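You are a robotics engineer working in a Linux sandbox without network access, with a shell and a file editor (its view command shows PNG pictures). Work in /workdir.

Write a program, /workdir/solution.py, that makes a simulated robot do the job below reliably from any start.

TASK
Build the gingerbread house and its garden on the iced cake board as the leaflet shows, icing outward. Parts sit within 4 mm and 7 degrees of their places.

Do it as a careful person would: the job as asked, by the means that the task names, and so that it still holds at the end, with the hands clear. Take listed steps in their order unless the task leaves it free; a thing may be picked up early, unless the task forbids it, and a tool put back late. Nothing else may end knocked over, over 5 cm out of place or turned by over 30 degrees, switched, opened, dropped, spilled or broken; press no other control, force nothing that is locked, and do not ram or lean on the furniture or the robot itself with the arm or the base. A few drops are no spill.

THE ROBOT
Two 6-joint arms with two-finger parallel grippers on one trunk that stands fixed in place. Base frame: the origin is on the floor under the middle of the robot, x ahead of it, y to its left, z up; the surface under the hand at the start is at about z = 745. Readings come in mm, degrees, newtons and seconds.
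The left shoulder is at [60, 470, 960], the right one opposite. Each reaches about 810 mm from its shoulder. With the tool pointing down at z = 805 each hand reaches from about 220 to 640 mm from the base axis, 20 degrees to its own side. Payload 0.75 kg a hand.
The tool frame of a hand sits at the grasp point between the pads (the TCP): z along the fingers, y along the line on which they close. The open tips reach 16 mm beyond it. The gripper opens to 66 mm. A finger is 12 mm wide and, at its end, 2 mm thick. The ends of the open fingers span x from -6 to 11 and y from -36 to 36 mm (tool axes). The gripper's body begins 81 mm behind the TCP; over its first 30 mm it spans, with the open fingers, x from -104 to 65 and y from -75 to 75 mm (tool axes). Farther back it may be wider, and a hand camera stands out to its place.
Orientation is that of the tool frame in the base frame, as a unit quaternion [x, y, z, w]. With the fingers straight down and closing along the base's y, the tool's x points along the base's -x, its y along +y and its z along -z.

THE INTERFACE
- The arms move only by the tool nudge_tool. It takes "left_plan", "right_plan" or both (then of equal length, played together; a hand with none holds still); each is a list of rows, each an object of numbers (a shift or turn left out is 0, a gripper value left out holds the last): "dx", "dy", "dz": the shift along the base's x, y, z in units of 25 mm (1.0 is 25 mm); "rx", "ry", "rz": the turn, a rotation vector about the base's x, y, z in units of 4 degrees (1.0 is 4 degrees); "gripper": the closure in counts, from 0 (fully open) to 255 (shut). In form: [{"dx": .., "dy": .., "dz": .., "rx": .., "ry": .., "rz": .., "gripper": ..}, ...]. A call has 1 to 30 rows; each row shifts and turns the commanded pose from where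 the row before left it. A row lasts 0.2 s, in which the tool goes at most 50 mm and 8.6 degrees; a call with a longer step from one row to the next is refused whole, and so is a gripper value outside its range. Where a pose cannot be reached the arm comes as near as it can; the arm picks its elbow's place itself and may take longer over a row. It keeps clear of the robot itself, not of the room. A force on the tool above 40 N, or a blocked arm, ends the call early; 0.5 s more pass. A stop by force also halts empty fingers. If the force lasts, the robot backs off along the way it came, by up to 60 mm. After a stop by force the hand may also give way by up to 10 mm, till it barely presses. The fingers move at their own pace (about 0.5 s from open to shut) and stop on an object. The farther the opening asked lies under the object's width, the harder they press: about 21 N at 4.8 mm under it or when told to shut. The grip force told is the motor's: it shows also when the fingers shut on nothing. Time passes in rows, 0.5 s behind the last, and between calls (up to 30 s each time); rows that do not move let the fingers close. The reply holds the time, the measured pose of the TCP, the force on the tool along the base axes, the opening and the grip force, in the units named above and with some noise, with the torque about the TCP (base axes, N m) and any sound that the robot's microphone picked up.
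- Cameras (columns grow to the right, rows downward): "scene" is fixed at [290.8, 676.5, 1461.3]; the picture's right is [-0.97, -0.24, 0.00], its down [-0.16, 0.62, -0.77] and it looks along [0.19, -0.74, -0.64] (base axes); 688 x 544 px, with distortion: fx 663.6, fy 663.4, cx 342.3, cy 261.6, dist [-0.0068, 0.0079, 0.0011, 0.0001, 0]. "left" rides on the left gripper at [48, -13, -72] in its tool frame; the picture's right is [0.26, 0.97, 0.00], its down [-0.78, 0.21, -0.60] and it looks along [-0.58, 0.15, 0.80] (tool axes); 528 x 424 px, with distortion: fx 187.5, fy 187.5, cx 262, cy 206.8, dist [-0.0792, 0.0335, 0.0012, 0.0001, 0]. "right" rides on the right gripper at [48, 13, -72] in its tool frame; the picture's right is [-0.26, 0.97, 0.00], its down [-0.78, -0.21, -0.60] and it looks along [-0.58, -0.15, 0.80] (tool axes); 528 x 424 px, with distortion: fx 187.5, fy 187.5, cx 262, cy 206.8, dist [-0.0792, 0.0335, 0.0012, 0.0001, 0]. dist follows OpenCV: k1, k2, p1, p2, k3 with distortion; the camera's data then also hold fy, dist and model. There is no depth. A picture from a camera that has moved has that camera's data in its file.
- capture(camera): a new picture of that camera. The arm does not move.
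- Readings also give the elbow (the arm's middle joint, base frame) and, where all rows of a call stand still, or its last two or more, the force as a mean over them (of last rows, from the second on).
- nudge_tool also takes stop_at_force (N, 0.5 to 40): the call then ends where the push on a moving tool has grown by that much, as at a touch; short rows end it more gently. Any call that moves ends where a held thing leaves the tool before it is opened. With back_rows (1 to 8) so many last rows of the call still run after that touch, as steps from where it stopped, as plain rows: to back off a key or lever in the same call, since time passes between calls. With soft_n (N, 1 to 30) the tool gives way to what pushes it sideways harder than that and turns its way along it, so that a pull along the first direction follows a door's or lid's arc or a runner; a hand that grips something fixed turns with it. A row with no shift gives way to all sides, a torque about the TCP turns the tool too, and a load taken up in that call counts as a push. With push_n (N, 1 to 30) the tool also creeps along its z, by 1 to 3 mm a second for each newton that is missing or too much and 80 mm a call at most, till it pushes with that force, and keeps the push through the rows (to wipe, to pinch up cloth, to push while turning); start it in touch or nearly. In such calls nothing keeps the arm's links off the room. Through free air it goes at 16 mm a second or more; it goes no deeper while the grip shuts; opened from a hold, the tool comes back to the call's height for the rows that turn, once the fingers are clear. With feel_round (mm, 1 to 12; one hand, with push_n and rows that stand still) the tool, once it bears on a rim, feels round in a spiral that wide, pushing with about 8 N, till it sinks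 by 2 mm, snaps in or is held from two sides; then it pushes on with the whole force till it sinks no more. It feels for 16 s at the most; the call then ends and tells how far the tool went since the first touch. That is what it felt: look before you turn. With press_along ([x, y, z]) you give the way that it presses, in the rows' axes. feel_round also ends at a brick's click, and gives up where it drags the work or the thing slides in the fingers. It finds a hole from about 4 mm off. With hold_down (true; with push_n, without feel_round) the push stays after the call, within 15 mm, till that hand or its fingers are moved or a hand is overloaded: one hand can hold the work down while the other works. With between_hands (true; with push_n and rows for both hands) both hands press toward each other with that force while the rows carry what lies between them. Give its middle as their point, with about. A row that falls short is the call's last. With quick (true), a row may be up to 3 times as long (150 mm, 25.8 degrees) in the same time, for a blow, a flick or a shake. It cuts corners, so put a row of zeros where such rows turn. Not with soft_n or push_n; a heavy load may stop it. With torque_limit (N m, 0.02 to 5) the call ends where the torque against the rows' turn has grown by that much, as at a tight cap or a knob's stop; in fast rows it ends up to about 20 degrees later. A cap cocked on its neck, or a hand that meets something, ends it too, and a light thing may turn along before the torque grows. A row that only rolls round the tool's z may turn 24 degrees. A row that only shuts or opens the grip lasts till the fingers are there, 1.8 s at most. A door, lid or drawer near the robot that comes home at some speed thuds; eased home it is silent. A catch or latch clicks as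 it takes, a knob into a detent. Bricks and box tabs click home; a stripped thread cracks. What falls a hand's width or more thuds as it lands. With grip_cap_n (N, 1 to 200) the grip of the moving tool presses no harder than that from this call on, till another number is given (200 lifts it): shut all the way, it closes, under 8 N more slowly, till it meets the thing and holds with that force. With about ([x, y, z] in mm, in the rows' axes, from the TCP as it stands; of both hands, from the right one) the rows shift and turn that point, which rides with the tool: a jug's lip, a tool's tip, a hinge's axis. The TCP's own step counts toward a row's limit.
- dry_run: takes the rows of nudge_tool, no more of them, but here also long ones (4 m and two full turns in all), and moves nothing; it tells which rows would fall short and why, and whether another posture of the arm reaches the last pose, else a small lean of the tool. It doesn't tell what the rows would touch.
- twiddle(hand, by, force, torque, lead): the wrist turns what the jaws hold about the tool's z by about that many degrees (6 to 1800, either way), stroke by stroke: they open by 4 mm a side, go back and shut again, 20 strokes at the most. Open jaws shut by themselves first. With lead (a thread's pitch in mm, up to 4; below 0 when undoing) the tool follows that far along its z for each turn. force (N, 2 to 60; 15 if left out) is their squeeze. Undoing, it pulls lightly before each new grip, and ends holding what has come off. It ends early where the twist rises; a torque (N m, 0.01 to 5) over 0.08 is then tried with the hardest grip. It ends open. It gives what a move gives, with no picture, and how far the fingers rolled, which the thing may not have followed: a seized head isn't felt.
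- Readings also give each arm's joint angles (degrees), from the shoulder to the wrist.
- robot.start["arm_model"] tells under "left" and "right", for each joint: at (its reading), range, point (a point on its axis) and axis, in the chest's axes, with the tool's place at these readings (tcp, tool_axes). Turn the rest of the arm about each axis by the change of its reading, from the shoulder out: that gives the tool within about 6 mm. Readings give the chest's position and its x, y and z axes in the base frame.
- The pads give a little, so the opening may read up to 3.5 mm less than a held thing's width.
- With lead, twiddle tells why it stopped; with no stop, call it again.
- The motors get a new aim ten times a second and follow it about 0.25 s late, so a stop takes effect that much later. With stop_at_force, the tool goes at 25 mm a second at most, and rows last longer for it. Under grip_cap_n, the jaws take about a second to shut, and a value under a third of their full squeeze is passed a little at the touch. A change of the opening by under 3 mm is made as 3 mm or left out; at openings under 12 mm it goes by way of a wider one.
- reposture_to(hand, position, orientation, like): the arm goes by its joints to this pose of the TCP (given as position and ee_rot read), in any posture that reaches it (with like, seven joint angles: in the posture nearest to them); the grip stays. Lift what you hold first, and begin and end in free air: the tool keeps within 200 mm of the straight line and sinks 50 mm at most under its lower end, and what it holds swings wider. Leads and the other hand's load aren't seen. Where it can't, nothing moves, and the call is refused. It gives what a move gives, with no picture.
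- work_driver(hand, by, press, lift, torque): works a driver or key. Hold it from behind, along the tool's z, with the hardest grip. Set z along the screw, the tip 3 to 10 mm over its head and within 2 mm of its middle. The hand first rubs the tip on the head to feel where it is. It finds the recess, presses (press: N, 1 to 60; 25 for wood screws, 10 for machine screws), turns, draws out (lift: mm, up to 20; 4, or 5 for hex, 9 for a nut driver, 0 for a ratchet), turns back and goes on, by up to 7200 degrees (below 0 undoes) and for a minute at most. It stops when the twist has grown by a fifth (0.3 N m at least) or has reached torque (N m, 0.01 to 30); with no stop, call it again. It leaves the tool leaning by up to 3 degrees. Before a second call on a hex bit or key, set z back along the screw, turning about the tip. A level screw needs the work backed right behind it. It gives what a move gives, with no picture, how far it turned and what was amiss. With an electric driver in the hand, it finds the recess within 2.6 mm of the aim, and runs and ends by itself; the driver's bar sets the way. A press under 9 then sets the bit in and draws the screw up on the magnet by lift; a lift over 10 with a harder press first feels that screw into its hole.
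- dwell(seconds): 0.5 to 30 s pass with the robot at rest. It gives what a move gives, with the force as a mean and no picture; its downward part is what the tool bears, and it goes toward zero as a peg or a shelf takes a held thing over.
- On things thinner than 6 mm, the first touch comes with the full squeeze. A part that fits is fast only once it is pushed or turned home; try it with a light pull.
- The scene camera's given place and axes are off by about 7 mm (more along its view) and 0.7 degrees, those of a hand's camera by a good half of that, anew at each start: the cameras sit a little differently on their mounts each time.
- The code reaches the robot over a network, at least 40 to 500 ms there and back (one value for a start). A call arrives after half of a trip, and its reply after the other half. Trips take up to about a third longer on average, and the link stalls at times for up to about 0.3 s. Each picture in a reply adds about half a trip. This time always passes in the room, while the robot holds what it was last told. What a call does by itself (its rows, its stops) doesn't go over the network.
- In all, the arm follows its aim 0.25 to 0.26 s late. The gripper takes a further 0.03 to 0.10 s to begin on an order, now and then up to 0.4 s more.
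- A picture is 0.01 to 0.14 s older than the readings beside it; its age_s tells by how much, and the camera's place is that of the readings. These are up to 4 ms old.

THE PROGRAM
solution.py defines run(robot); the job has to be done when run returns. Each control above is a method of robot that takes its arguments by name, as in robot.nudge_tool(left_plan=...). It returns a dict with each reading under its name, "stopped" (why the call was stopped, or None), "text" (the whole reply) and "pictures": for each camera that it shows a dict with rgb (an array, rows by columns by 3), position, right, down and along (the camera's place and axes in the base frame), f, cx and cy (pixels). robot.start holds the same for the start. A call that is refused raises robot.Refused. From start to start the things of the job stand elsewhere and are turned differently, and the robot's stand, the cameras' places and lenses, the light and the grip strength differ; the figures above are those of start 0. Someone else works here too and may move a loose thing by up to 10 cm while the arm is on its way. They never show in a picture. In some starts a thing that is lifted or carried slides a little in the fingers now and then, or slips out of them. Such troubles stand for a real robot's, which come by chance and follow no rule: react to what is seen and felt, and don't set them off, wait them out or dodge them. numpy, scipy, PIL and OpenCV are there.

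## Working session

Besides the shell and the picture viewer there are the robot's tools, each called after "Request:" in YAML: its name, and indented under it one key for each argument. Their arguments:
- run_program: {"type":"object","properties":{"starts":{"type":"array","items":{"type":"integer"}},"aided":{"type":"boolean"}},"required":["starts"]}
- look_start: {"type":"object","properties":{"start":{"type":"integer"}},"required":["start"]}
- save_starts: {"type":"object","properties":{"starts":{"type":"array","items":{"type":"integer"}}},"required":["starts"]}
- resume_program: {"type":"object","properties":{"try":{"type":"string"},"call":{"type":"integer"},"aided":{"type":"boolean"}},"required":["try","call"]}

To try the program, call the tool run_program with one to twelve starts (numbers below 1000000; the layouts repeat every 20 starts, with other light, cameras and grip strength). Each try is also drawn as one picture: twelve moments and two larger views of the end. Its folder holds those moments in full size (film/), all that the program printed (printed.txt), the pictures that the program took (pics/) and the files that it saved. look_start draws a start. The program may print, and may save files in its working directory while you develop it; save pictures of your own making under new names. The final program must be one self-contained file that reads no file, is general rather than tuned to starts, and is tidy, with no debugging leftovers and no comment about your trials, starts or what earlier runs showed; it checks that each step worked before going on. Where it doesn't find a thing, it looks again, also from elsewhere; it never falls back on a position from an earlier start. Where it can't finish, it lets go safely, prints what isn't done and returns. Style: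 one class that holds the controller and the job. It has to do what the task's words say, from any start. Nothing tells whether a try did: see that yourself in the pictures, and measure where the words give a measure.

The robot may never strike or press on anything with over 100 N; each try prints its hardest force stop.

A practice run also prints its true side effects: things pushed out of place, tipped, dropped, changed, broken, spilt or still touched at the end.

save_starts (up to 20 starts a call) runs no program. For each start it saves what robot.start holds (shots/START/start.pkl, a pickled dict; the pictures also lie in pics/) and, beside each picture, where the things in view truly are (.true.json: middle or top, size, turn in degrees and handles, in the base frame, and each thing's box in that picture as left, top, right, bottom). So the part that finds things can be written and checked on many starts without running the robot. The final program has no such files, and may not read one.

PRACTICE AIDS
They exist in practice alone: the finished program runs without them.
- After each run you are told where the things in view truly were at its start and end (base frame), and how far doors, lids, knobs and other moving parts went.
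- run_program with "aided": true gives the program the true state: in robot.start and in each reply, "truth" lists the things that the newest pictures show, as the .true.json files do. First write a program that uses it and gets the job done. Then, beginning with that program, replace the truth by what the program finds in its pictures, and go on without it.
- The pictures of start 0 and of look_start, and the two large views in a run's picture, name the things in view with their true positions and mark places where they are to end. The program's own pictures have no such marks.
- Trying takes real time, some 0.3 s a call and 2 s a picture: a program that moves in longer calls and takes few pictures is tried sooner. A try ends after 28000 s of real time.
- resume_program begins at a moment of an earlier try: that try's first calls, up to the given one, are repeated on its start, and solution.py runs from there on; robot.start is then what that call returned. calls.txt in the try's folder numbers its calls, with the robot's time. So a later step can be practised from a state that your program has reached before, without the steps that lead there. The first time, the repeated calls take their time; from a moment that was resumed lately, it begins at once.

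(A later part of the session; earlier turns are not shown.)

```bash
cd /workdir && cat src/cc_belief.py src/d_fit.py
```

```text
# ---------------------------------------------------------------- the belief
# All poses are frames in one Kalman filter. A frame hangs on a parent; a tool's frame hangs on its arm, whose joints
# truly stand off their readings by a fixed amount and by a sag that grows with gravity's lever.

def new_belief():
    return Record(frames=[], arms=[], P=np.zeros((0, 0)))


def new_unknowns(belief, sigma):
    belief.P = block_diag(belief.P, np.diag(np.square(sigma)))
    return slice(len(belief.P) - len(sigma), len(belief.P))


def six(shift, turn):
    """Deviations for a frame from those of its place (mm) and its turn (degrees)."""
    return np.r_[np.ones(3) * shift, np.ones(3) * turn * DEG]


TOOL_NOISE = six(0.7, 0.15)


def new_frame(belief, T, sigma, parent=None, arm=None, **more):
    belief.frames.append(Record(T=T, parent=parent, arm=arm, at=new_unknowns(belief, sigma), **more))
    return belief.frames[-1]


def new_arm(belief, hand, q, mount):
    arm = Record(hand=hand, q=q, errors=np.zeros(12), at=new_unknowns(belief, DEG * np.r_[1.5, 1, 1, 3, 3, 3, 0, .7, .7, 1, 1, 0]))
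    arm.tool = new_frame(belief, np.eye(4), TOOL_NOISE, arm=arm)
    arm.camera = new_frame(belief, mount, six(4, 0.4), arm.tool)
    belief.arms.append(arm)
    return arm


def levers(hand, q):
    """Gravity's lever about each joint, in half metres."""
    T, points, axes = chain(hand, q)
    return np.sum(axes * np.cross(T[:3, 3] - T[:3, 2] * 110 - points, -Z), 1) / 500


def true_angles(arm, q):
    return q + arm.errors[:6] + arm.errors[6:] * levers(arm.hand, q)


def world(f):
    if f.arm:
        return forward(f.arm.hand, true_angles(f.arm, f.arm.q)) @ f.T
    return f.T if f.parent is None else world(f.parent) @ f.T


def adjoint(T):
    """Turns a small nudge of a frame at pose T into the same motion in the axes that T is given in."""
    A = np.zeros((6, 6))
    A[:3, :3] = A[3:, 3:] = T[:3, :3]
    A[:3, 3:] = np.cross(T[:3, 3], T[:3, :3].T).T
    return A


def sensitivity(belief, f):
    """How a frame moves in the base axes with each unknown."""
    if f is None:
        return np.zeros((6, len(belief.P)))
    J = sensitivity(belief, f.parent)
    J[:, f.at] = adjoint(world(f))
    if f.arm:
        _, points, axes = chain(f.arm.hand, true_angles(f.arm, f.arm.q))
        twists = np.c_[np.cross(points, axes), axes].T
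        J[:, f.arm.at] = np.c_[twists, twists * levers(f.arm.hand, f.arm.q)]
    return J


def relative_sensitivity(belief, f, other):
    """How a frame is nudged against another one with each unknown."""
    return adjoint(inv(world(f))) @ (sensitivity(belief, f) - sensitivity(belief, other))


def doubt(belief, f, other, points=((0, 0, 0),)):
    """The largest deviation (mm) of points of a frame against another frame."""
    J = relative_sensitivity(belief, f, other)
    S = J @ belief.P @ J.T
    moves = [adjoint(pose(-np.array(p, float)))[:3] for p in points]
    return max(np.sqrt(np.linalg.eigvalsh(A @ S @ A.T)[-1]) for A in moves)


def shift_belief(belief, step):
    for f in belief.frames:
        if step[f.at].any():
            f.T = nudged(f.T, step[f.at])
    for arm in belief.arms:
        arm.errors = arm.errors + step[arm.at]


def snapshot(belief):
    return [(f.T, f.parent) for f in belief.frames], [arm.errors for arm in belief.arms], belief.P.copy()


def restore(belief, kept):
    for f, (T, parent) in zip(belief.frames, kept[0]):
        f.T, f.parent = T, parent
    for arm, errors in zip(belief.arms, kept[1]):
        arm.errors = errors
    belief.P = kept[2].copy()


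def loosen(belief, f, sigma, keep=1.0):
    """Adds doubt to a frame, and keeps only that share of what tied it to the rest."""
    belief.P[f.at] *= keep
    belief.P[:, f.at] *= keep
    belief.P[f.at, f.at] += np.diag(np.square(sigma))


def set_frame(belief, f, T, sigma, parent=None):
    f.T, f.parent = T, parent
    loosen(belief, f, sigma, 0)


def hang(belief, f, parent):
    """Gives a frame a new parent without moving it."""
    A = np.eye(len(belief.P))
    A[f.at] = relative_sensitivity(belief, f, parent)
    belief.P = A @ belief.P @ A.T
    f.T, f.parent = (world(f) if parent is None else inv(world(parent)) @ world(f)), parent


def set_angles(belief, arm, q):
    """New readings; what was learnt of the tool's local error fades as the arm moves on."""
    keep = np.exp(-np.linalg.norm(q - arm.q) / (40 * DEG))
    arm.q, arm.tool.T = q, between(np.eye(4), arm.tool.T, keep)
    loosen(belief, arm.tool, TOOL_NOISE * np.sqrt(1 - keep ** 2), keep)


def angles_for(arm, T):
    """The readings at which the tool truly has pose T."""
    q = inverse(arm.hand, T @ inv(arm.tool.T)) - arm.errors[:6]
    return q - arm.errors[6:] * levers(arm.hand, q)


# ---------------------------------------------------------------- fitting shapes to pictures
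# A body is a frame with a shape. The scene lists all that may hide it: records of a shape, its pose and its colour.

def tone(rgb):
    """Redness, blueness and brightness, as logarithms."""
    log = np.log(rgb + 10)
    return np.stack([log[..., 0] - log[..., 1], log[..., 2] - log[..., 1], log.mean(-1)], -1)


def unlike(tones, colour):
    """How many deviations the tones lie from a colour."""
    if colour == "stripes":
        return np.minimum(unlike(tones, "red"), unlike(tones, "white"))
    knots, bright = COLOURS[colour].T, tones[..., 2]
    red, red_spread, blue, blue_spread = (np.interp(bright, knots[0], values).astype(np.float32) for values in knots[1:])
    beyond = np.maximum(np.maximum(knots[0, 0] - bright, bright - knots[0, -1]) + 0.1, 0)
    return np.sqrt(((tones[..., 0] - red) / red_spread) ** 2 + ((tones[..., 1] - blue) / blue_spread) ** 2 + (beyond / 0.14) ** 2)


def likeness(view, colour, blur=0):
    """A map of how well each pixel has the colour, from 0 to 1."""
    if (colour, blur) not in view.maps:
        view.maps[colour, blur] = (cv2.GaussianBlur(likeness(view, colour), (0, 0), blur) if blur
                                   else np.clip((3.8 - unlike(view.tones, colour)) / 1.6, 0, 1).astype(np.float32))
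    return view.maps[colour, blur]


def first_hit(view, scene, d):
    """Depth and index of the thing that each ray from the camera meets first."""
    depths = np.full((len(scene) + 1, len(d)), 1e9)
    for row, thing in zip(depths, scene):
        row[:] = cast(thing.form, apply(inv(thing.T), view.T[:3, 3]), d @ thing.T[:3, :3])
    return depths.min(0), depths.argmin(0)


def visible_edges(view, body, scene, spacing=3.5):
    """Points on the body's outline that the view should show against another colour."""
    T = world(body)
    eye = apply(inv(T), view.T[:3, 3])
    rows, colours = outline(body.form, eye)
    length = np.linalg.norm(rows[:, 1] - rows[:, 0], axis=1)
    points, which, share = dotted(rows[:, 0], rows[:, 1], 0.8)
    along = unit(rows[:, 1] - rows[:, 0])[which]
    uv = project(view, apply(T, points))
    tangent = project(view, apply(T, points + along * 0.1)) - uv
    scale = np.linalg.norm(tangent, axis=1) * 10
    run = np.cumsum(np.where(inside(view, uv, 4), scale * (length / np.bincount(which))[which], 0))
    corner = np.minimum(share, 1 - share) * length[which] * scale
    keep = np.flatnonzero((np.diff(run // spacing, prepend=0) > 0) & ((corner > 1.2) | (length[which] < 6)))
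    points, uv, which, along = points[keep], uv[keep], which[keep], along[keep]
    out = np.cross(along, points - eye)
    out = unit(out * np.sign(np.sum(out * rows[which, 2], 1))[:, None])
    normal = unit(tangent[keep])[:, ::-1] * [1, -1]
    normal *= np.sign(np.sum(normal * (project(view, apply(T, points + out * 0.1)) - uv), 1))[:, None]
    colours, reach = colours[which], np.linalg.norm(points - eye, axis=1)
    keep = cast(body.form, eye, unit(points + out * 0.15 - eye)) > reach - 2.5
    others = [thing for thing in scene if thing.body is not body]
    if others and keep.any():
        depth, hit = first_hit(view, others, rays(view, np.concatenate([uv + 3 * normal, uv - 2.5 * normal])))
        behind = np.array([thing.colour for thing in others] + [""])[hit[:len(uv)]]
        keep &= (depth[:len(uv)] > reach - 3) & (depth[len(uv):] > reach - 3)
        keep &= (behind != colours) | (depth[:len(uv)] < reach + 1) & (colours != body.colour)
    return Record(body=body, points=points[keep], uv=uv[keep], normal=normal[keep], colours=colours[keep], segment=which[keep],
                  bias=np.hypot(0.3, 0.25 * view.K[0, 0] / reach[keep]))


def measure_edges(view, edges, reach):
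    """Looks along each outline point's normal for the step out of its colour."""
    steps = np.arange(-2 * reach - 4, 2 * reach + 5) / 2
    path = edges.uv[:, None] + steps[:, None] * edges.normal[:, None]
    aside = edges.normal[:, None, ::-1] * [0.8, -0.8]
    profile = (lookup(view.rgb, path + aside) + lookup(view.rgb, path - aside)) / 2
    tones = tone(profile)
    slope = np.linalg.norm(profile[:, 2:] - profile[:, :-2], axis=2)
    off = np.zeros(tones.shape[:2], np.float32)
    for colour in np.unique(edges.colours):
        off[edges.colours == colour] = unlike(tones[edges.colours == colour], colour)
    inner, outer = off[:, 1:-7], off[:, 7:-1]
    contrast = np.linalg.norm((tones[:, 7:-1] - tones[:, 1:-7]) * np.float32([2, 2, 1]), axis=2)
    before, peak, after = slope[:, 2:-4], slope[:, 3:-3], slope[:, 4:-2]
    parted = np.clip((outer - inner + 0.3) / 1.2, 0.4 * np.isin(edges.colours, ("white", "stripes"))[:, None], 1)
    merit = (np.clip((4.6 - inner) / 1.5, 0, 1) * parted * np.clip((contrast - 0.07) / 0.2, 0, 1)
             * (peak >= before) * (peak > after) * inside(view, path[:, 4:-4]))
    strength = np.sqrt(peak / np.maximum((peak * (merit > 0)).max(1, keepdims=True), 1e-6))
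    best = np.argmax(merit * strength * np.exp(-np.square(steps[4:-4] / reach)), 1)
    rows = np.arange(len(best))
    b, p, a = before[rows, best], peak[rows, best], after[rows, best]
    shift = steps[4:-4][best] + 0.25 * (a - b) / np.maximum(2 * p - a - b, 1e-6)
    edges.merit, edges.dark = merit[rows, best], tones[:, len(steps) // 2 + np.array([-3, 3]), 2].max(1) < 3.55
    edges.found = edges.uv + np.where(edges.merit > 0, shift, 0)[:, None] * edges.normal
    return edges


def misses(view, edges):
    """How far each found edge lies from the outline (pixels), and how the outline moves as the body is nudged."""
    p = edges.points
    uv = np.split(project(view, apply(world(edges.body), np.concatenate([p, p + X * 0.05, p + Y * 0.05, p + Z * 0.05]))), 4)
    gradient = np.stack([np.sum((moved - uv[0]) * edges.normal, 1) * 20 for moved in uv[1:]], 1)
    return np.sum((edges.found - uv[0]) * edges.normal, 1), np.c_[gradient, np.cross(p, gradient)]


def edge_equations(view, edges, tolerance):
    """Robust normal equations for the body's nudge; its edges may be seen a little too far out or in, each and all together."""
    miss, J = misses(view, edges)
    J = lifted(J, 1)
    weight = edges.merit / ((0.8 * tolerance) ** 2 + np.bincount(edges.segment, edges.merit)[edges.segment] * edges.bias ** 2)
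    weight /= (1 + (miss / tolerance) ** 2) ** 2
    H, g = J.T @ (J * weight[:, None]), J.T @ (miss * weight)
    share = H[:6, 6] / (H[6, 6] + 1 / 0.2 ** 2)
    return H[:6, :6] - np.outer(share, H[6, :6]), g[:6] - share * g[6]


def fit(belief, view, bodies, scene, reaches=(8, 4, 2.5), blurs=()):
    """Corrects the belief so that the bodies' outlines lie on the view's edges; gives the edges of each body."""
    view.T = world(view.frame)
    total = search(belief, view, bodies, scene(), blurs) if blurs else np.zeros(len(belief.P))
    groups = []
    for reach in reaches:
        things = scene()
        groups = [visible_edges(view, body, things, 3.5 if reach < 5 else 5) for body in bodies]
        groups = [measure_edges(view, edges, reach) for edges in groups if len(edges.uv) > 2]
        if not groups:
            return []
        J = np.concatenate([relative_sensitivity(belief, edges.body, view.frame) for edges in groups])
        PJ = belief.P @ J.T
        S = J @ PJ + np.diag(np.tile(six(0.12, 0.08) ** 2, len(groups)))
        for share in (0.8, 0.5, 0.35, 0.3):
            H, g = zip(*[edge_equations(view, edges, max(reach * share, 0.8)) for edges in groups])
            H = block_diag(*H)
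            gain = np.linalg.solve((H @ S + np.eye(len(S))).T, PJ.T).T
            step = gain @ (np.concatenate(g) + H @ J @ total) - total
            shift_belief(belief, step)
            total += step
            view.T = world(view.frame)
    belief.P = belief.P - gain @ H @ PJ.T
    belief.P = (belief.P + belief.P.T) / 2
    for edges in groups:
        edges.good = (edges.merit > 0.2) & (np.abs(misses(view, edges)[0]) < 1.3)
    return groups


def support(groups, body=None):
    """How many outline points were found where the fit has them, and how many were looked for outside deep shadow."""
    good = np.concatenate([edges.good[edges.good | ~edges.dark] for edges in groups if body is None or edges.body is body] + [[]])
    return int(good.sum()), len(good)


def agreement(view, edges, steps, blur):
    """For each trial nudge of a body: how well its outline then parts its colours from the rest."""
    p = edges.points @ Rotation.from_rotvec(steps[:, 3:]).as_matrix().transpose(0, 2, 1) + steps[:, None, :3]
    uv = project(view, apply(world(edges.body), p.reshape(-1, 3))).reshape(len(steps), -1, 2)
    total = np.zeros(len(steps))
    for colour in np.unique(edges.colours):
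        pick = edges.colours == colour
        image, step = likeness(view, colour, blur), edges.normal[pick] * (blur + 0.7)
        total += np.sum((lookup(image, uv[:, pick] - step) - lookup(image, uv[:, pick] + step)) * inside(view, uv[:, pick]), 1)
    return total


def search(belief, view, bodies, scene, blurs, count=400):
    """Shifts the belief, within its doubt, to where the bodies' colours fit best, by ever narrower random trials."""
    groups = [edges for edges in (visible_edges(view, body, scene, 9) for body in bodies) if len(edges.uv)]
    if not groups:
        return np.zeros(len(belief.P))
    J = np.concatenate([relative_sensitivity(belief, edges.body, view.frame) for edges in groups])
    scale = np.tile([1, 1, 1, 60, 60, 60], len(groups))[:, None]
    values, vectors = np.linalg.eigh(J * scale @ belief.P @ (J * scale).T)
    wide = values >= min(0.5, values[-1])
    modes = belief.P @ (J * scale).T @ (vectors[:, wide] / np.sqrt(values[wide]))
    rng, n = np.random.default_rng(0), wide.sum()
    best, spread = np.zeros((1, n)), np.eye(n)
    for blur in blurs:
        trials = np.r_[best, best[rng.integers(len(best), size=count)] + rng.standard_normal((count, n)) @ np.linalg.cholesky(spread).T]
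        steps = np.split(trials @ (J @ modes).T, len(groups), 1)
        score = sum(agreement(view, edges, step, blur) for edges, step in zip(groups, steps)) - 0.1 * np.sum(trials ** 2, 1)
        best = trials[np.argsort(-score)[:12]]
        spread = 0.2 * spread + 0.25 * np.atleast_2d(np.cov(best.T))
    shift_belief(belief, modes @ best[0])
    view.T = world(view.frame)
    return modes @ best[0]
```

```bash
cd /workdir && cat src/bb_parts.py src/fb_route.py; cat hooks.py exp.py vw.py
```

```text
# ---------------------------------------------------------------- the kit
# A colour goes from shade to full light in rows of brightness, redness with its deviation and blueness with its deviation.

COLOURS = {name: np.array(rows, np.float32) for name, rows in {
    "icing": [(4.1, .42, .12, -.25, .09), (4.8, .3, .08, -.21, .06), (5.25, .22, .06, -.2, .05), (5.58, .02, .05, -.06, .06)],
    "white": [(3.7, .37, .11, -.33, .08), (4.8, .3, .07, -.25, .06), (5.25, .23, .06, -.23, .05), (5.58, .02, .05, -.06, .07)],
    "table": [(4.2, .1, .08, -.08, .06), (5.2, .08, .06, -.07, .05), (5.58, .01, .03, -.01, .03)],
    "rim": [(3.0, 1.1, .28, -.12, .13), (4.1, 1.1, .28, -.1, .13)],
    "pink": [(3.0, 1.0, .15, -.24, .08), (3.8, 1, .17, -.19, .08), (4.7, .93, .14, -.13, .07), (5.15, .55, .12, -.14, .05)],
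    "green": [(3.2, -.05, .14, -.62, .18), (4.2, -.2, .14, -.7, .14), (4.8, -.15, .11, -.61, .12), (5.1, -.09, .11, -.5, .12)],
    "yellow": [(3.7, .53, .1, -1.3, .32), (4.3, .45, .09, -1.35, .36), (4.8, .37, .07, -1.12, .27), (5.3, .15, .06, -.68, .14)],
    "lime": [(3.3, -.45, .14, -.95, .18), (4.25, -.52, .12, -1.05, .16), (4.6, -.5, .12, -.95, .16), (5.1, -.3, .12, -.6, .14)],
    "lemon": [(3.6, .52, .09, -1.6, .28), (4.25, .44, .08, -1.8, .3), (4.6, .38, .08, -1.62, .3), (4.9, .31, .08, -1.25, .24),
              (5.3, .12, .07, -.75, .14)],
    "hole": [(2.7, .5, .35, -.25, .2), (4.3, .5, .35, -.25, .2)],
    "finger": [(2.5, .3, .15, -.08, .06), (2.9, .42, .17, -.18, .08), (3.3, .36, .14, -.21, .08), (4.1, .25, .11, -.16, .08)],
    "ginger": [(2.65, .82, .13, -.13, .06), (2.9, 1.02, .15, -.32, .1), (3.3, .95, .12, -.68, .13), (3.8, .81, .1, -.78, .13),
               (4.3, .75, .09, -.75, .13), (4.75, .68, .09, -.65, .13)],
    "door": [(3.2, 1.5, .22, -.35, .15), (3.8, 1.55, .22, -.45, .15), (4.4, 1.3, .22, -.3, .15)],
    "wood": [(3.6, .57, .11, -.55, .15), (4.3, .45, .07, -.48, .08), (4.85, .4, .06, -.48, .07), (5.2, .31, .05, -.4, .06),
             (5.45, .1, .05, -.29, .05)],
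    "red": [(2.9, 1.3, .2, 0, .07), (3.6, 1.55, .26, -.03, .1), (4.3, 1.55, .22, -.02, .1), (4.85, 1.0, .15, -.06, .08)],
}.items()}

# The board's frame is the middle of its top, with the rings toward -y. A cookie stands on its origin with x along its
# foot and its icing toward -y. A sweet's axis is its z.
BOARD_TOP = 758.5
GRIP = 16  # newtons that a cookie bears well
UPRIGHT = pose(R=rot(X * 90 * DEG))


def board_shape():
    rods = []
    for s, t in itertools.product((-1, 1), (-1, 1)):
        rods.append(rod((s * 46 + t * 6.95, 3.3, 3), (s * 46 + t * 6.95, 60.7, 3), 3.6, "pink"))
        rods.append(rod((s * 46 - 4.9, 32 + t * 64.9, 2.8), (s * 46 + 4.9, 32 + t * 64.9, 2.8), 3.5, "pink"))
        rods.append(rod((s * 115 + t * 33.5, -25, 2.2), (s * 115 + t * 33.5, -15, 2.2), 3.4, "green"))
        rods += [rod((s * 115 + t * 14.2, y, 2.2), (s * 115 + t * 24.9, y, 2.2), 3.4, "green") for y in (-26.9, -13.1)]
    for x, colour in ((-70, "pink"), (0, "yellow"), (70, "green")):
        rods += [rod(a, b, 2.65, colour, False) for a, b in zip(*loop_edges([lifted(circle(x, -84, 15.4, 14), 2.6)]))]
    return shape([slab(rectangle(-155, 155, -108, 108), TABLE - BOARD_TOP, 0, "icing", side="rim")], rods,
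                 lines=[mark(circle(x, -48, 2.4), 0, "hole") for x in (-40, 40)])


def cookie(half, colour, holes=(), patches=()):
    return shape([slab(mirrored(half), -3.5, 3.5, colour, holes, UPRIGHT)],
                 lines=[mark(patch, 4, patch_colour, UPRIGHT) for patch, patch_colour in patches])


def slot(x, mouth, end, chamfer=2.0):
    lip = mouth + np.sign(end - mouth) * chamfer
    return [(x - 4.2 - chamfer, mouth), (x - 4.2, lip), (x - 4.2, end), (x + 4.2, end), (x + 4.2, lip), (x + 4.2 + chamfer, mouth)]


def gable(patch, colour):
    peg = [(56.7, 0), (56.7, 8.5), (53.6, 13), (47.2, 13), (44.1, 8.5), (44.1, 0)]
    peg = [((down + out) / 2 ** 0.5, 128 + (out - down) / 2 ** 0.5) for down, out in peg]
    return cookie(slot(46, 0, 30.5) + [(64, 0), (64, 64)] + peg + [(0, 128)], "ginger", patches=[(patch, colour)])


def holder(width, length, height, slots):
    top = [corner for y in reversed(slots) for corner in slot(y, height, 8, 0)[4:0:-1]]
    profile = [(length / 2, 0), (length / 2, height)] + top + [(-length / 2, height), (-length / 2, 0)]
    return shape([slab(profile, -width / 2, width / 2, "wood", T=pose(R=np.array([Y, Z, X]).T))])


def gumdrop(colour):
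    return shape(hulls=[lathe([(11.4, 0), (11.6, 8), (9.7, 18), (7.2, 21.2), (3, 23)], colour)])


TIERS = [(30, 0), (30, 5.5), (17.3, 27.8), (23.4, 27.8), (12.1, 46.5), (16.3, 46.5)]
PANEL_SLOTS, TREE_SLOTS = (np.arange(6) - 2.5) * 52, (np.arange(4) - 1.5) * 50
BOARD = board_shape()
BEADS = shape(rods=BOARD.rods)
WALL = cookie([(61, 0), (61, 58)] + slot(44.5, 58, 29)[::-1], "ginger",
              patches=[(rectangle(s * 8.8, s * 28.6, 18.7, 43), "yellow") for s in (-1, 1)])
DOOR_GABLE = gable(list(circle(0, 34.7, 14, 16)[:9]) + [(-14, 2), (14, 2)], "door")
WINDOW_GABLE = gable(circle(0, 43.7, 15, 16), "green")
ROOF = cookie([(64, 0), (64, 100)], "ginger", [rectangle(s * 39.6, s * 49.2, 42.1, 58.1) for s in (-1, 1)])
GREEN_TREE = cookie(TIERS + [(6.7, 70)] + slot(0, 70, 35, 1.6)[:2:-1], "green")
WHITE_TREE = cookie(slot(0, 0, 36)[3:] + TIERS + [(8.7, 63.6), (10, 63.6), (0, 86)], "white")
STICK = shape(hulls=[lathe([(6, -60), (6, 60)], "stripes")])
LOLLIPOP = shape(rods=[rod((0, 0, 0.9), (0, 0, -0.9), 11, "red"), rod((0, 0, -10), (0, 0, -49.5), 2.2, "white")])
PANEL_RACK, TREE_RACK = holder(110, 296, 26, PANEL_SLOTS), holder(70, 186, 17, TREE_SLOTS)
CANDY_BOARD = shape([slab(rectangle(-45, 45, -125, 125), 0, 14.3, "wood")])
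LEAFLET = shape([slab(rectangle(-212, 212, 0, 300), -2, 2, "white", T=pose(R=rot(X * 60 * DEG)))])


def on_board(x, y, yaw=0, z=0):
    return flat(x, y, yaw * DEG, z)


def roof_place(side):
    return on_board(0, 32, side * 90, 128) @ pose(R=rot(X * -45 * DEG)) @ pose((0, -3.5, -101))


def kind(form, colour, width, centre, keys, way=Z, clear=0.0, engage=0.0, play=1.4, push=0.0, drop=0.0, grip=GRIP):
    """A kind of part; its keys are the points that have to fit. It comes to its place against way: it is free above clear, is
    guided below engage if it is no more than play aside, may be pushed with push (N) and is let go at drop above its seat.
    It is gripped across width with a force of grip."""
    return Record(form=form, colour=colour, width=width, centre=np.array(centre, float), keys=np.array(keys, float), way=way,
                  clear=clear, engage=engage, play=np.array(play), push=push, drop=drop, grip=grip)


def pair(x, z):
    return [(-x, 0, z), (x, 0, z)]


KINDS = {
    "wall": kind(WALL, "ginger", 7, (0, 0, 28), pair(61, 0), clear=7, engage=7, push=5),
    "door gable": kind(DOOR_GABLE, "ginger", 7, (0, 0, 52), pair(46, 0), clear=58, engage=30, play=1.8, push=5),
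    "window gable": kind(WINDOW_GABLE, "ginger", 7, (0, 0, 52), pair(46, 0), clear=58, engage=30, play=1.8, push=5),
    "roof": kind(ROOF, "ginger", 7, (0, 0, 50), pair(44, 50), -Y, clear=13, engage=13, play=(1.2, 1, 3.5), push=2.5),
    "stick": kind(STICK, "stripes", 12, (0, 0, 0), [Z * 60, Z * -60], Y, clear=4, engage=4, play=3, drop=3),
    "green tree": kind(GREEN_TREE, "green", 7, (0, 0, 24), pair(30, 0), clear=6, engage=6, push=5),
    "white tree": kind(WHITE_TREE, "white", 7, (0, 0, 30), pair(8, 0), clear=70, engage=35, play=1.8, push=2.5),
    "lollipop": kind(LOLLIPOP, "red", 22, (0, 0, 0), [Z * -51], clear=12, engage=12, grip=20),
    **{f"{name} gumdrop": kind(gumdrop(colour), colour, 22, (0, 0, 12.5), [Z * 0], clear=6, engage=6, play=2, grip=5)
       for name, colour in (("red", "red"), ("yellow", "lemon"), ("green", "lime"))},
}

# The leaflet's steps: the kind of part and its places on the board.
STEPS = [
    ("wall", [on_board(s * 46, 32, s * 90) for s in (-1, 1)]),
    ("door gable", [on_board(0, 32 - 44.5)]),
    ("window gable", [on_board(0, 32 + 44.5, 180)]),
    ("roof", [roof_place(s) for s in (-1, 1)]),
    ("stick", [on_board(0, 32, 0, 134) @ UPRIGHT]),
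    ("green tree", [on_board(s * 115, -20) for s in (-1, 1)]),
    ("white tree", [on_board(s * 115, -20, 90) for s in (-1, 1)]),
    ("lollipop", [on_board(s * 40, -48, 0, 40) for s in (-1, 1)]),
    ("red gumdrop", [on_board(-70, -84)]),
    ("yellow gumdrop", [on_board(0, -84)]),
    ("green gumdrop", [on_board(70, -84)]),
]

# What the holders bring: the kind of part and its pose on the holder.
HOLDERS = {
    "panel rack": (PANEL_RACK, [(name, pose((0, y, 8))) for name, y in
                                zip(("wall", "wall", "door gable", "window gable", "roof", "roof"), PANEL_SLOTS)]),
    "tree rack": (TREE_RACK, [(name, pose((0, y, 8))) for name, y in
                              zip(("green tree", "green tree", "white tree", "white tree"), TREE_SLOTS)]),
    "candy board": (CANDY_BOARD, [("stick", pose((-25, 51.5, 23)) @ UPRIGHT)]),
}


# ---------------------------------------------------------------- routes and viewpoints

# The robot's stand, and the end of the table that belongs to other work.
BOUNDS = [solid(shape(hulls=[block(*box, 400)]), np.eye(4)) for box in ((-200, 185, -700, 700, 0, 845), (200, 900, -1200, -640, 700, 810))]
UNKNOWN = [solid(shape(hulls=[block(*box, 400)]), np.eye(4)) for box in ((240, 900, -640, 520, 700, 885), (690, 950, -450, 400, 700, 1010))]


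def carried_solids(arm, q):
    """An arm at readings q with what it holds."""
    q = true_angles(arm, q)
    tool = forward(arm.hand, q) @ arm.tool.T
    held = [solid(arm.held.form, tool @ arm.held.T, arm.held.colour, arm.held)] if arm.held else []
    return held + hand_solids(arm.hand, tool, arm.gap) + arm_solids(arm.hand, q)


def stride(hand, q0, q1):
    """About how far the hand's farthest points go between two sets of joint angles."""
    shift, turn = apart(forward(hand, q0), forward(hand, q1))
    return max(shift + 110 * turn, 130 * np.abs(q1 - q0).max())


def find_route(arm, goal, things, rng, keep=16.0):
    """Joint angles from where the arm is to the goal, between which it moves freely, or None."""
    def room(q):
        return slack(carried_solids(arm, q), things, 45)

    def free(a, b):
        length, s = stride(arm.hand, nodes[a], nodes[b]) * 1.15, 0.0
        while s < length:
            need = min([keep] + [spare - 1.5 + keep / 72 * way for end, spare in enumerate(ends) for k, way in ((a, s), (b, length - s)) if k == end])
            over = room(nodes[a] + (nodes[b] - nodes[a]) * s / length) - need
            if over < 0:
                return False
            s += over + max(need / 2, 4)
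        return True

    nodes = [arm.q, goal]
    ends = [room(q) for q in nodes]
    if ends[1] < -1:
        return None
    for tool in [forward(arm.hand, q) for q in nodes]:
        toward = unit((SHOULDER[arm.hand] - tool[:3, 3]) * [1, 1, 0])
        moves = [Z * 45, Z * 90, Z * 150, Z * 90 + toward * 50, Z * 160 + toward * 90, -tool[:3, 2] * 45, Z * 50 - tool[:3, 2] * 80]
        nodes += [inverse(arm.hand, shifted(tool, move)) for move in moves]
    for _ in range(24):
        q = nodes[0] + (goal - nodes[0]) * rng.uniform(0, 1) + rng.normal(0, 12 * DEG, 6)
        nodes.append(q - rng.uniform(0, 35 * DEG) * np.array([0, 1, -0.4, 0, 0, 0]))
    nodes = nodes[:2] + [q for q in nodes[2:] if leeway(q).min() > 0 and room(q) > keep]
    lengths = np.array([[stride(arm.hand, a, b) + 40 for a in nodes] for b in nodes])
    cleared = set()
    for _ in range(70):
        before = dijkstra(lengths, indices=1, return_predecessors=True)[1]
        if before[0] < 0:
            break
        path = [0]
        while path[-1] != 1:
            path.append(before[path[-1]])
        for a, b in zip(path, path[1:]):
            if (a, b) not in cleared and not free(a, b):
                lengths[a, b] = lengths[b, a] = np.inf
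                break
            cleared.add((a, b))
        else:
            return [nodes[k] for k in path[1:]]
    return None


def viewpoints(arm, target, rng, near=130, far=330, count=1500):
    """Readings at which the arm's camera has the target point in sight, with what each costs, cheapest first."""
    azimuth, rise, roll = rng.uniform((-np.pi, 15 * DEG, -np.pi), (np.pi, 80 * DEG, np.pi), (count, 3)).T
    reach = rng.uniform(near, far, count)
    out = np.c_[np.cos(azimuth) * np.cos(rise), np.sin(azimuth) * np.cos(rise), np.sin(rise)]
    along = unit(rng.normal(0, 0.2, (count, 3)) - out)
    side = unit(np.cross(along, Z))
    down = np.cross(along, side) * np.cos(roll)[:, None] + side * np.sin(roll)[:, None]
    tools = poses(target + out * reach[:, None], down, along) @ inv(arm.camera.T)
    q = inverse(arm.hand, tools) - arm.errors[:6]
    cost = strain(arm, tools) + reach / 150 + 0.25 * np.abs(q - arm.q) @ [1, 1, 1, 1, 1, 0.7]
    return [(q[k], cost[k]) for k in np.argsort(cost) if np.isfinite(cost[k])]


def in_sight(view, scene, points, margin=2):
    sight = points - view.T[:3, 3]
    return inside(view, project(view, points), margin) & (first_hit(view, scene, unit(sight))[0] > np.linalg.norm(sight, axis=1) - 12)


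def clearness(view, scene, points):
    """How well a view shows each of some points, from 0 to 1."""
    return in_sight(view, scene, points, 14) * np.clip(2 - np.linalg.norm(points - view.T[:3, 3], axis=1) / view.K[0, 0] / 1.6, 0, 1)


def foreseen_doubt(belief, view, bodies, scene, f, other, points):
    """The doubt that would be left between two frames after a picture from the view."""
    view.T = world(view.frame)
    groups = [edges for edges in (visible_edges(view, body, scene, 7) for body in bodies) if len(edges.uv) > 2]
    kept = belief.P
    if groups:
        for edges in groups:
            edges.found, edges.merit = edges.uv, np.ones(len(edges.uv))
        J = np.concatenate([relative_sensitivity(belief, edges.body, view.frame) for edges in groups])
        H, PJ = block_diag(*[edge_equations(view, edges, 1.5)[0] for edges in groups]), belief.P @ J.T
        belief.P = kept - PJ @ np.linalg.solve(H @ J @ PJ + np.eye(len(H)), H) @ PJ.T
    left = doubt(belief, f, other, points)
    belief.P = kept
    return left


# ======== development hooks (never in the final file)
import pickle, time, traceback
np.set_printoptions(precision=1,suppress=True,linewidth=190)
LOG=open('log.txt','w'); VIEWS=[]; CLOCK=[0.0]; DEPTH=[0,0]
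def log(*a): print('%6.1f'%CLOCK[0]+' '*DEPTH[0],*a,file=LOG,flush=True)
CAP=[10**6]
class Enough(Exception): pass
class Spy:
    def __init__(s,r): s.r=r; s.start=r.start; s.Refused=r.Refused; s.n=0; s.truth=r.start.get('truth')
    def __getattr__(s,name):
        def call(**k):
            if s.n>=CAP[0]: raise Enough()
            o=getattr(s.r,name)(**k); s.n+=1; CLOCK[0]=o.get('time_s',CLOCK[0]); s.truth=o.get('truth')
            if o.get('stopped'): log('STOPPED',o['stopped'])
            for l in o['text'].split('\n'):
                if not l.startswith(('time_s','left','right','chest','taken','stops so far')): log('TEXT',l[:300])
            s.last=o if 'time_s' in o else getattr(s,'last',None)
            return o
        return call
def brief(x):
    if isinstance(x,Record): return getattr(x,'name',None) or getattr(x,'hand','?')
    if isinstance(x,list): return '['+','.join(brief(y) for y in x[:3])+']'
    if isinstance(x,np.ndarray): return str(x[:3,3]) if x.shape==(4,4) else ''
    return '%.3g'%x if isinstance(x,float) else str(x)[:12]
def trace(name):
    f=getattr(Builder,name)
    def g(self,*a,**k):
        log(f'#{self.robot.n}',name,*[brief(x) for x in a]); DEPTH[0]+=1; t=time.process_time()
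        try: return f(self,*a,**k)
        finally:
            DEPTH[0]-=1
            if time.process_time()-t>3 and name not in('put','pick','hand_over'): log('(%s took %.1fs cpu)'%(name,time.process_time()-t))
    setattr(Builder,name,g)
_glide=Builder.glide
def glide(self,arm,T,*a,**k):
    d=apart(world(arm.tool),T)[0]; n=self.robot.n; _glide(self,arm,T,*a,**k); W=world(arm.tool)
    log('glide %s %.1f n%d miss'%(arm.hand[0],d,self.robot.n-n),W[:3,3]-T[:3,3],'%.1fdeg'%(apart(W,T)[1]/DEG),'F',np.round(self.reply[arm.hand+'_contact_force']),'gap',arm.gap); DEPTH[1]=0
def glide_(self,*a,**k): DEPTH[1]=1; glide(self,*a,**k)
Builder.glide=glide_
_inch=Builder.inch
def inch(self,arm,T,*a,**k):
    _inch(self,arm,T,*a,**k); W=world(arm.tool)
    p=arm.held
    if not DEPTH[1]:
        if getattr(p,'goal',None) is not None: s=self.standing(p,p.goal); log('inch h %.1f%s'%(s.height,'P' if len(a)>2 and np.any(a[2]) else ''),'(%.1f %.1f)'%tuple(s.aside[p.kind.way==0]))
        else: log('inch',arm.hand[0],W[:3,3],'miss',W[:3,3]-T[:3,3],'F',np.round(self.reply[arm.hand+'_contact_force']),'gap',arm.gap)
Builder.inch=inch
_gap=Builder.set_gap
def set_gap(self,arm,gap,*a): _gap(self,arm,gap,*a); log('gap',arm.hand[0],gap,'->',arm.gap,'grip',self.reply[arm.hand+'_grasp_force'])
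Builder.set_gap=set_gap
NV=[0]
def keep_view(self,view):
    cam=next((h for h,a in self.arms.items() if a.camera is view.frame),'scene')
    d=dict(jpg=cv2.imencode('.png',view.rgb.astype('uint8'))[1],K=view.K,dist=view.dist,T=view.T,cam=cam,truth=self.robot.truth,call=self.robot.n,q={h:a.q for h,a in self.arms.items()},
        bodies=[(b.name,world(b)) for b in self.bodies if b.known],arms={h:(world(a.tool),a.gap,true_angles(a,a.q)) for h,a in self.arms.items()})
    with open('views.pkl','ab') as f: pickle.dump(d,f)
    NV[0]+=1; return 'V%d %s'%(NV[0]-1,cam[0])
def true_off(self,b):
    t=self.robot.truth or []; B=[x for x in t if x['name']=='iced cake board']; c=apply(world(b),b.form.middle)
    t=[x for x in t if b.name.split()[0][:4] in x['name'] and np.linalg.norm(x['centre']-c)<22]
    if not(t and B): return ''
    B=flat(*B[0]['centre'][:2],B[0]['yaw']*DEG,758.7)@b.goal; m=b.form.middle
    return 'ERR %s'%(apply(inv(world(self.board)@b.goal),c)-apply(inv(B),t[0]['centre']))
_examine=Builder.examine
def examine(self,view,bodies,*a,**k):
    before=[inv(world(view.frame))@world(b) for b in bodies]; r=_examine(self,view,bodies,*a,**k); s=[]
    for b,T,v in zip(bodies,before,r):
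        if b.sighting[1]>=10: s.append('%s %d/%d%s %.1f'%(b.name[:9],*b.sighting,'' if v else '!',np.linalg.norm(apply(inv(view.T)@world(b),b.form.middle)-apply(T,b.form.middle))))
    log(keep_view(self,view),'; '.join(s))
    return r
Builder.examine=examine
_put=Builder.put
def put(self,part,option,*a,**k):
    part.goal=option.seat
    try: return _put(self,part,option,*a,**k)
    finally: part.goal=None
Builder.put=put
def show_plan(p):
    if p: log('PLAN',' '.join('held' if o is None else '%s@%s tilt %.0f depth %.0f'%(o.hand[0],apply(o.G,PINCH).round(),np.arccos(-(getattr(o,'T',np.eye(4))@o.G)[2,2])/DEG,o.depth) for o in p),'cost %.1f'%p[-1].cost,'' if p[-1].place is not None else 'stopover at %s'%p[-1].T[:3,3])
_carry=Builder.carry_out
def carry_out(self,part,p): show_plan(p); return _carry(self,part,p)
Builder.carry_out=carry_out
_init=Setback.__init__
def _sb(self,*a): _init(self,*a); log('SETBACK',*a)
Setback.__init__=_sb
for n in 'plan pick hand_over put set_down watch travel retire fetch slide working_pose rack_pose inspect overlook'.split():
    if hasattr(Builder,n): trace(n)
def _consts():
    C={}
    for k,v in list(globals().items()):
        if k.isupper() and isinstance(v,Record): C[k]=v
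    for k,v in KINDS.items(): C['K'+k]=v; C.setdefault('F'+k,v.form)
    for k,P in STEPS:
        for i,p in enumerate(P): C['P%s%d'%(k,i)]=p
    for k,v in FINGERS.items(): C['FI%s'%k]=v
    return C
def dump_state(b,path):
    ids={}
    for k,v in _consts().items(): ids.setdefault(id(v),k)
    class P(pickle.Pickler):
        def persistent_id(s,o): return ids.get(id(o))
    d={k:v for k,v in vars(b).items() if k not in('robot','reply')}
    lens={h:a.lens for h,a in b.arms.items()}
    for a in b.arms.values(): a.lens=Record(**{k:v for k,v in vars(a.lens).items() if not(isinstance(v,np.ndarray) and v.size>5000) and k!='maps'},maps={},shape_={k:(v.shape,v.dtype) for k,v in vars(a.lens).items() if isinstance(v,np.ndarray) and v.size>5000})
    try:
        with open(path,'wb') as f: P(f).dump(d)
    finally:
        for h,a in b.arms.items(): a.lens=lens[h]
def load_state(path):
    C=_consts()
    class U(pickle.Unpickler):
        def persistent_load(s,k): return C[k]
    b=Builder.__new__(Builder); vars(b).update(U(open(path,'rb')).load()); b.robot=Record(n=0,truth=None)
    for a in b.arms.values():
        for k,(s,t) in a.lens.shape_.items(): setattr(a.lens,k,np.zeros(s,t))
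    return b
THE=[None]; NSB=[0]
_binit=Builder.__init__
def _bi(self,*a): _binit(self,*a); THE[0]=self
Builder.__init__=_bi
def _sb2(self,*a):
    _init(self,*a); log('SETBACK%d'%NSB[0],*a)
    if THE[0] is not None and NSB[0]<8: dump_state(THE[0],'sb%d.pkl'%NSB[0])
    NSB[0]+=1
Setback.__init__=_sb2
_adv=Builder.advance
def advance(self):
    dump_state(self,'st%04d.pkl'%self.robot.n); return _adv(self)
Builder.advance=advance

AIMS=[]
_ta=Builder.take_aim
def take_aim(self,arm,aim):
    _ta(self,arm,aim); AIMS.append((self.robot.n,arm.hand,aim,arm.q,self.reply[arm.hand+'_contact_force'],self.reply.get(arm.hand+'_wrist_torque')))
Builder.take_aim=take_aim
_sight=Builder.sight
def sight(self,part,base,cameras):
    if not os.path.exists('si%04d.pkl'%self.robot.n) and len(SI)<60: SI.append(1); dump_state(self,'si%04d.pkl'%self.robot.n)
    r=_sight(self,part,base,cameras); s=self.standing(part,part.seat)
    log('SIGHT h %.1f top %.1f (%.1f %.1f) ang %.1f doubt %.1f'%(s.height,s.top,*s.aside[part.kind.way==0],s.angle/DEG,doubt(self.belief,part,self.board,part.kind.keys)),true_off(self,part))
    return r
SI=[]; Builder.sight=sight
import os
NUMBER={(290.8, 676.5): 0, (99.0, -826.3): 1, (105.4, -814.7): 2, (-313.9, 700.6): 3, (-216.3, -979.4): 4, (-200.3, -999.4): 5, (221.9, 630.9): 6, (-0.9, -1171.7): 7, (298.6, -934.0): 8, (7.2, -954.1): 9, (-119.5, -798.9): 10, (-5.6, 653.9): 11, (124.8, -803.5): 12, (140.4, -1230.8): 13, (137.9, -799.8): 14, (-500.3, -882.9): 15, (207.5, -767.3): 16, (-196.5, 832.2): 17, (-28.2, -1132.3): 18, (-402.4, -1046.8): 19}
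GARDEN=(1,7,12,16,18,19)
def run(robot):
    pickle.dump(robot.start,open('start.pkl','wb'))
    p=robot.start['pictures']['scene']['position']; n=NUMBER.get((round(float(p[0]),1),round(float(p[1]),1)))
    b=Builder(Spy(robot))
    import builtins
    said=[]
    globals()['print']=lambda *a,**k: builtins.print(*a,**k) if 'file' in k else (said.append(a[0]),log('PRINT',*a))
    if GARDEN:
        CAP[0]=850; skip=[s for s,_ in (STEPS[:5] if n in GARDEN else STEPS[5:])]; _fp=Builder.free_places
        Builder.free_places=lambda self,name: [] if name in skip else _fp(self,name)
    else: CAP[0]=2000
    try:
        if 'PRESET' in globals(): PRESET(b)
        b.build()
    except Enough: said.append('CAP')
    except Exception: log(traceback.format_exc()); said.append('CRASH')
    pickle.dump(AIMS,open('aims.pkl','wb'))
    builtins.print(said[-1][:30],'| placed',sum(x.place is not None for x in b.bodies),'setbacks',len(said)-1,'calls',b.robot.n,'cpu %.0f'%time.process_time())
"usage: vw.py run idx... -> v/o.png with belief overlays"
from dev import *
FORMS={'board':BOARD,'leaflet':LEAFLET,**{n:f for n,(f,_) in HOLDERS.items()},**{n:k.form for n,k in KINDS.items()}}
def load(run):
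    V=[]
    with open(f'/workdir/runs/{run}/views.pkl','rb') as f:
        while 1:
            try: V.append(pickle.load(f))
            except EOFError: return V
def toview(d):
    rgb=cv2.imdecode(d['jpg'],1).astype('float32'); return Record(rgb=rgb,tones=tone(cv2.GaussianBlur(rgb,(0,0),.7)),maps={},K=d['K'],dist=d['dist'],T=d['T'],cam=d['cam'])
def scene_of(d):
    b=new_belief(); B=[new_frame(b,T,six(0,0),name=n,form=FORMS[n],colour=KINDS[n].colour if n in KINDS else 'icing' if n=='board' else 'wood') for n,T in d['bodies']]
    S=[solid(x.form,x.T,x.colour,x) for x in B]
    for h,(T,gap,q) in d['arms'].items(): S+=hand_solids(h,T,gap)+arm_solids(h,q)
    return B,S
def overlay(d,focus=None,size=130,s=3):
    v=toview(d); B,S=scene_of(d); im=cv2.resize(v.rgb[...,::-1].astype('uint8'),None,fx=s,fy=s,interpolation=cv2.INTER_CUBIC)
    for b in B:
        if b.name=='leaflet': continue
        e=visible_edges(v,b,S)
        if len(e.uv)<3: continue
        measure_edges(v,e,2.5); good=(e.merit>.2)&(np.abs(misses(v,e)[0])<1.3)
        for u,g in zip(e.uv,good): cv2.circle(im,tuple(map(int,(u+.5)*s)),1,(255,255,0) if g else (255,0,255),-1)
    if focus:
        c=[b for b in B if b.name.startswith(focus.rstrip('12'))][-1 if focus[-1]=='2' else 0]; u=project(v,apply(c.T,c.form.middle))[0]
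        x,y=[int(np.clip(u[k]-size,0,v.rgb.shape[1-k]-2*size)*s) for k in(0,1)]; im=im[y:y+2*size*s,x:x+2*size*s]
    return im
if __name__=='__main__':
    ims=[]; cache={}; run=None; focus=None; size=100; cols=3
    for a in sys.argv[1:]:
        if '_start' in a: run=a; V=load(a)
        elif a[0]=='@': focus=a[1:] or None
        elif a[0]=='s': size=int(a[1:])
        elif a[0]=='c': cols=int(a[1:])
        else: im=overlay(V[int(a)],focus,size); im=cv2.resize(im,None,fx=1500/cols/im.shape[1],fy=1500/cols/im.shape[1],interpolation=cv2.INTER_AREA); cv2.putText(im,a,(5,20),0,.6,(0,255,255),2); ims.append(im)
    mont(ims,'/workdir/v/o.png',cols)
```

```bash
cd /workdir && ls runs | tail -14 && cat sl.py lg.sh && grep -n "V1[6-9] \|V2[0-4] \|SETBACK" runs/017_start0/log.txt | head -30
```

```text
016_start6
016_start9
017_start0
017_start1
017_start12
017_start13
017_start16
017_start18
017_start19
017_start2
017_start3
017_start6
017_start7
017_start9
"held part: belief minus truth over time"
from vw import *
import re
for run in sorted(glob.glob(f'runs/{sys.argv[1]}_start*'),key=lambda s:int(re.search(r'start(\d+)',s)[1])):
    V=load(run[5:]); out=[]; prev={}
    for i,d in enumerate(V):
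        for h,(T,gap,q) in d['arms'].items():
            for k,(n,P) in enumerate(d['bodies']):
                if n in KINDS and gap<KINDS[n].width+1 and distance(KINDS[n].form,apply(inv(P)@T,PINCH)[None])[0]<0:
                    c=apply(P,KINDS[n].form.middle); t=[x for x in d['truth'] if n.split()[-1][:4] in x['name'] and np.linalg.norm(c-x['centre'])<40]
                    if not t: continue
                    t=min(t,key=lambda x:np.linalg.norm(c-x['centre'])); e=np.array(t['centre'])-c
                    if np.linalg.norm(e)>6.5 and (n not in prev or np.linalg.norm(e-prev[n])>4): out.append('V%d %s %s tilt%s'%(i,n,e.round(),t.get('tilt')))
                    prev[n]=e
    print(run[9:],'; '.join(out))
#!/bin/bash
# lg.sh run t0 t1 [v]: compact log between sim times; v = with views
awk -v a=$2 -v b=$3 '$1+0>=a && $1+0<=b' /workdir/runs/$1/log.txt | grep -v "retire\|TEXT stops" | { if [ -z "$4" ]; then grep -v " V[0-9]\|travel"; else cat; fi; } | cut -c1-170 | sed 's/^ *[0-9.]* *//; s/inch \(.\) \[[^]]*\]/i\1/; s/inch h /h/; s/ F \[[^]]*\]//; s/  */ /g; s/\[ /[/g; s/ gap [0-9.]*$//; s/SIGHT/S/; s/^\(#[0-9]* watch [a-z]*\).*/\1/; s/^glide /g/' | awk '/^(i[lr]|g[lr] |h-?[0-9]|V[0-9])/{sub(/miss /,""); printf "%s; ", $0; n=1; next} {if(n)print ""; n=0; print}'
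52: 187.2   V16 r board 376/465 0.3
62: 208.8   V17 r board 460/510 0.5
70: 217.7  V18 l wall 69/79 5.4; panel rac 93/95 7.5
72: 224.8  V19 l wall 77/79 2.4; panel rac 103/129 2.7
77: 238.1  V20 l wall 94/113 1.8
82: 250.8  V21 l wall 89/116 0.2; board 361/385 2.1
84: 254.4  V22 l wall 90/115 0.8; board 328/373 0.2
87: 263.2  V23 r wall 30/48 1.4; board 557/603 1.4
88: 263.2  V24 s wall 21/28 1.0; board 300/342 1.0
```

```bash
cd /workdir && python vw.py 017_start0 @wall2 s110 c3 18 19 20 21 22 23
```

```text
(no output)
```

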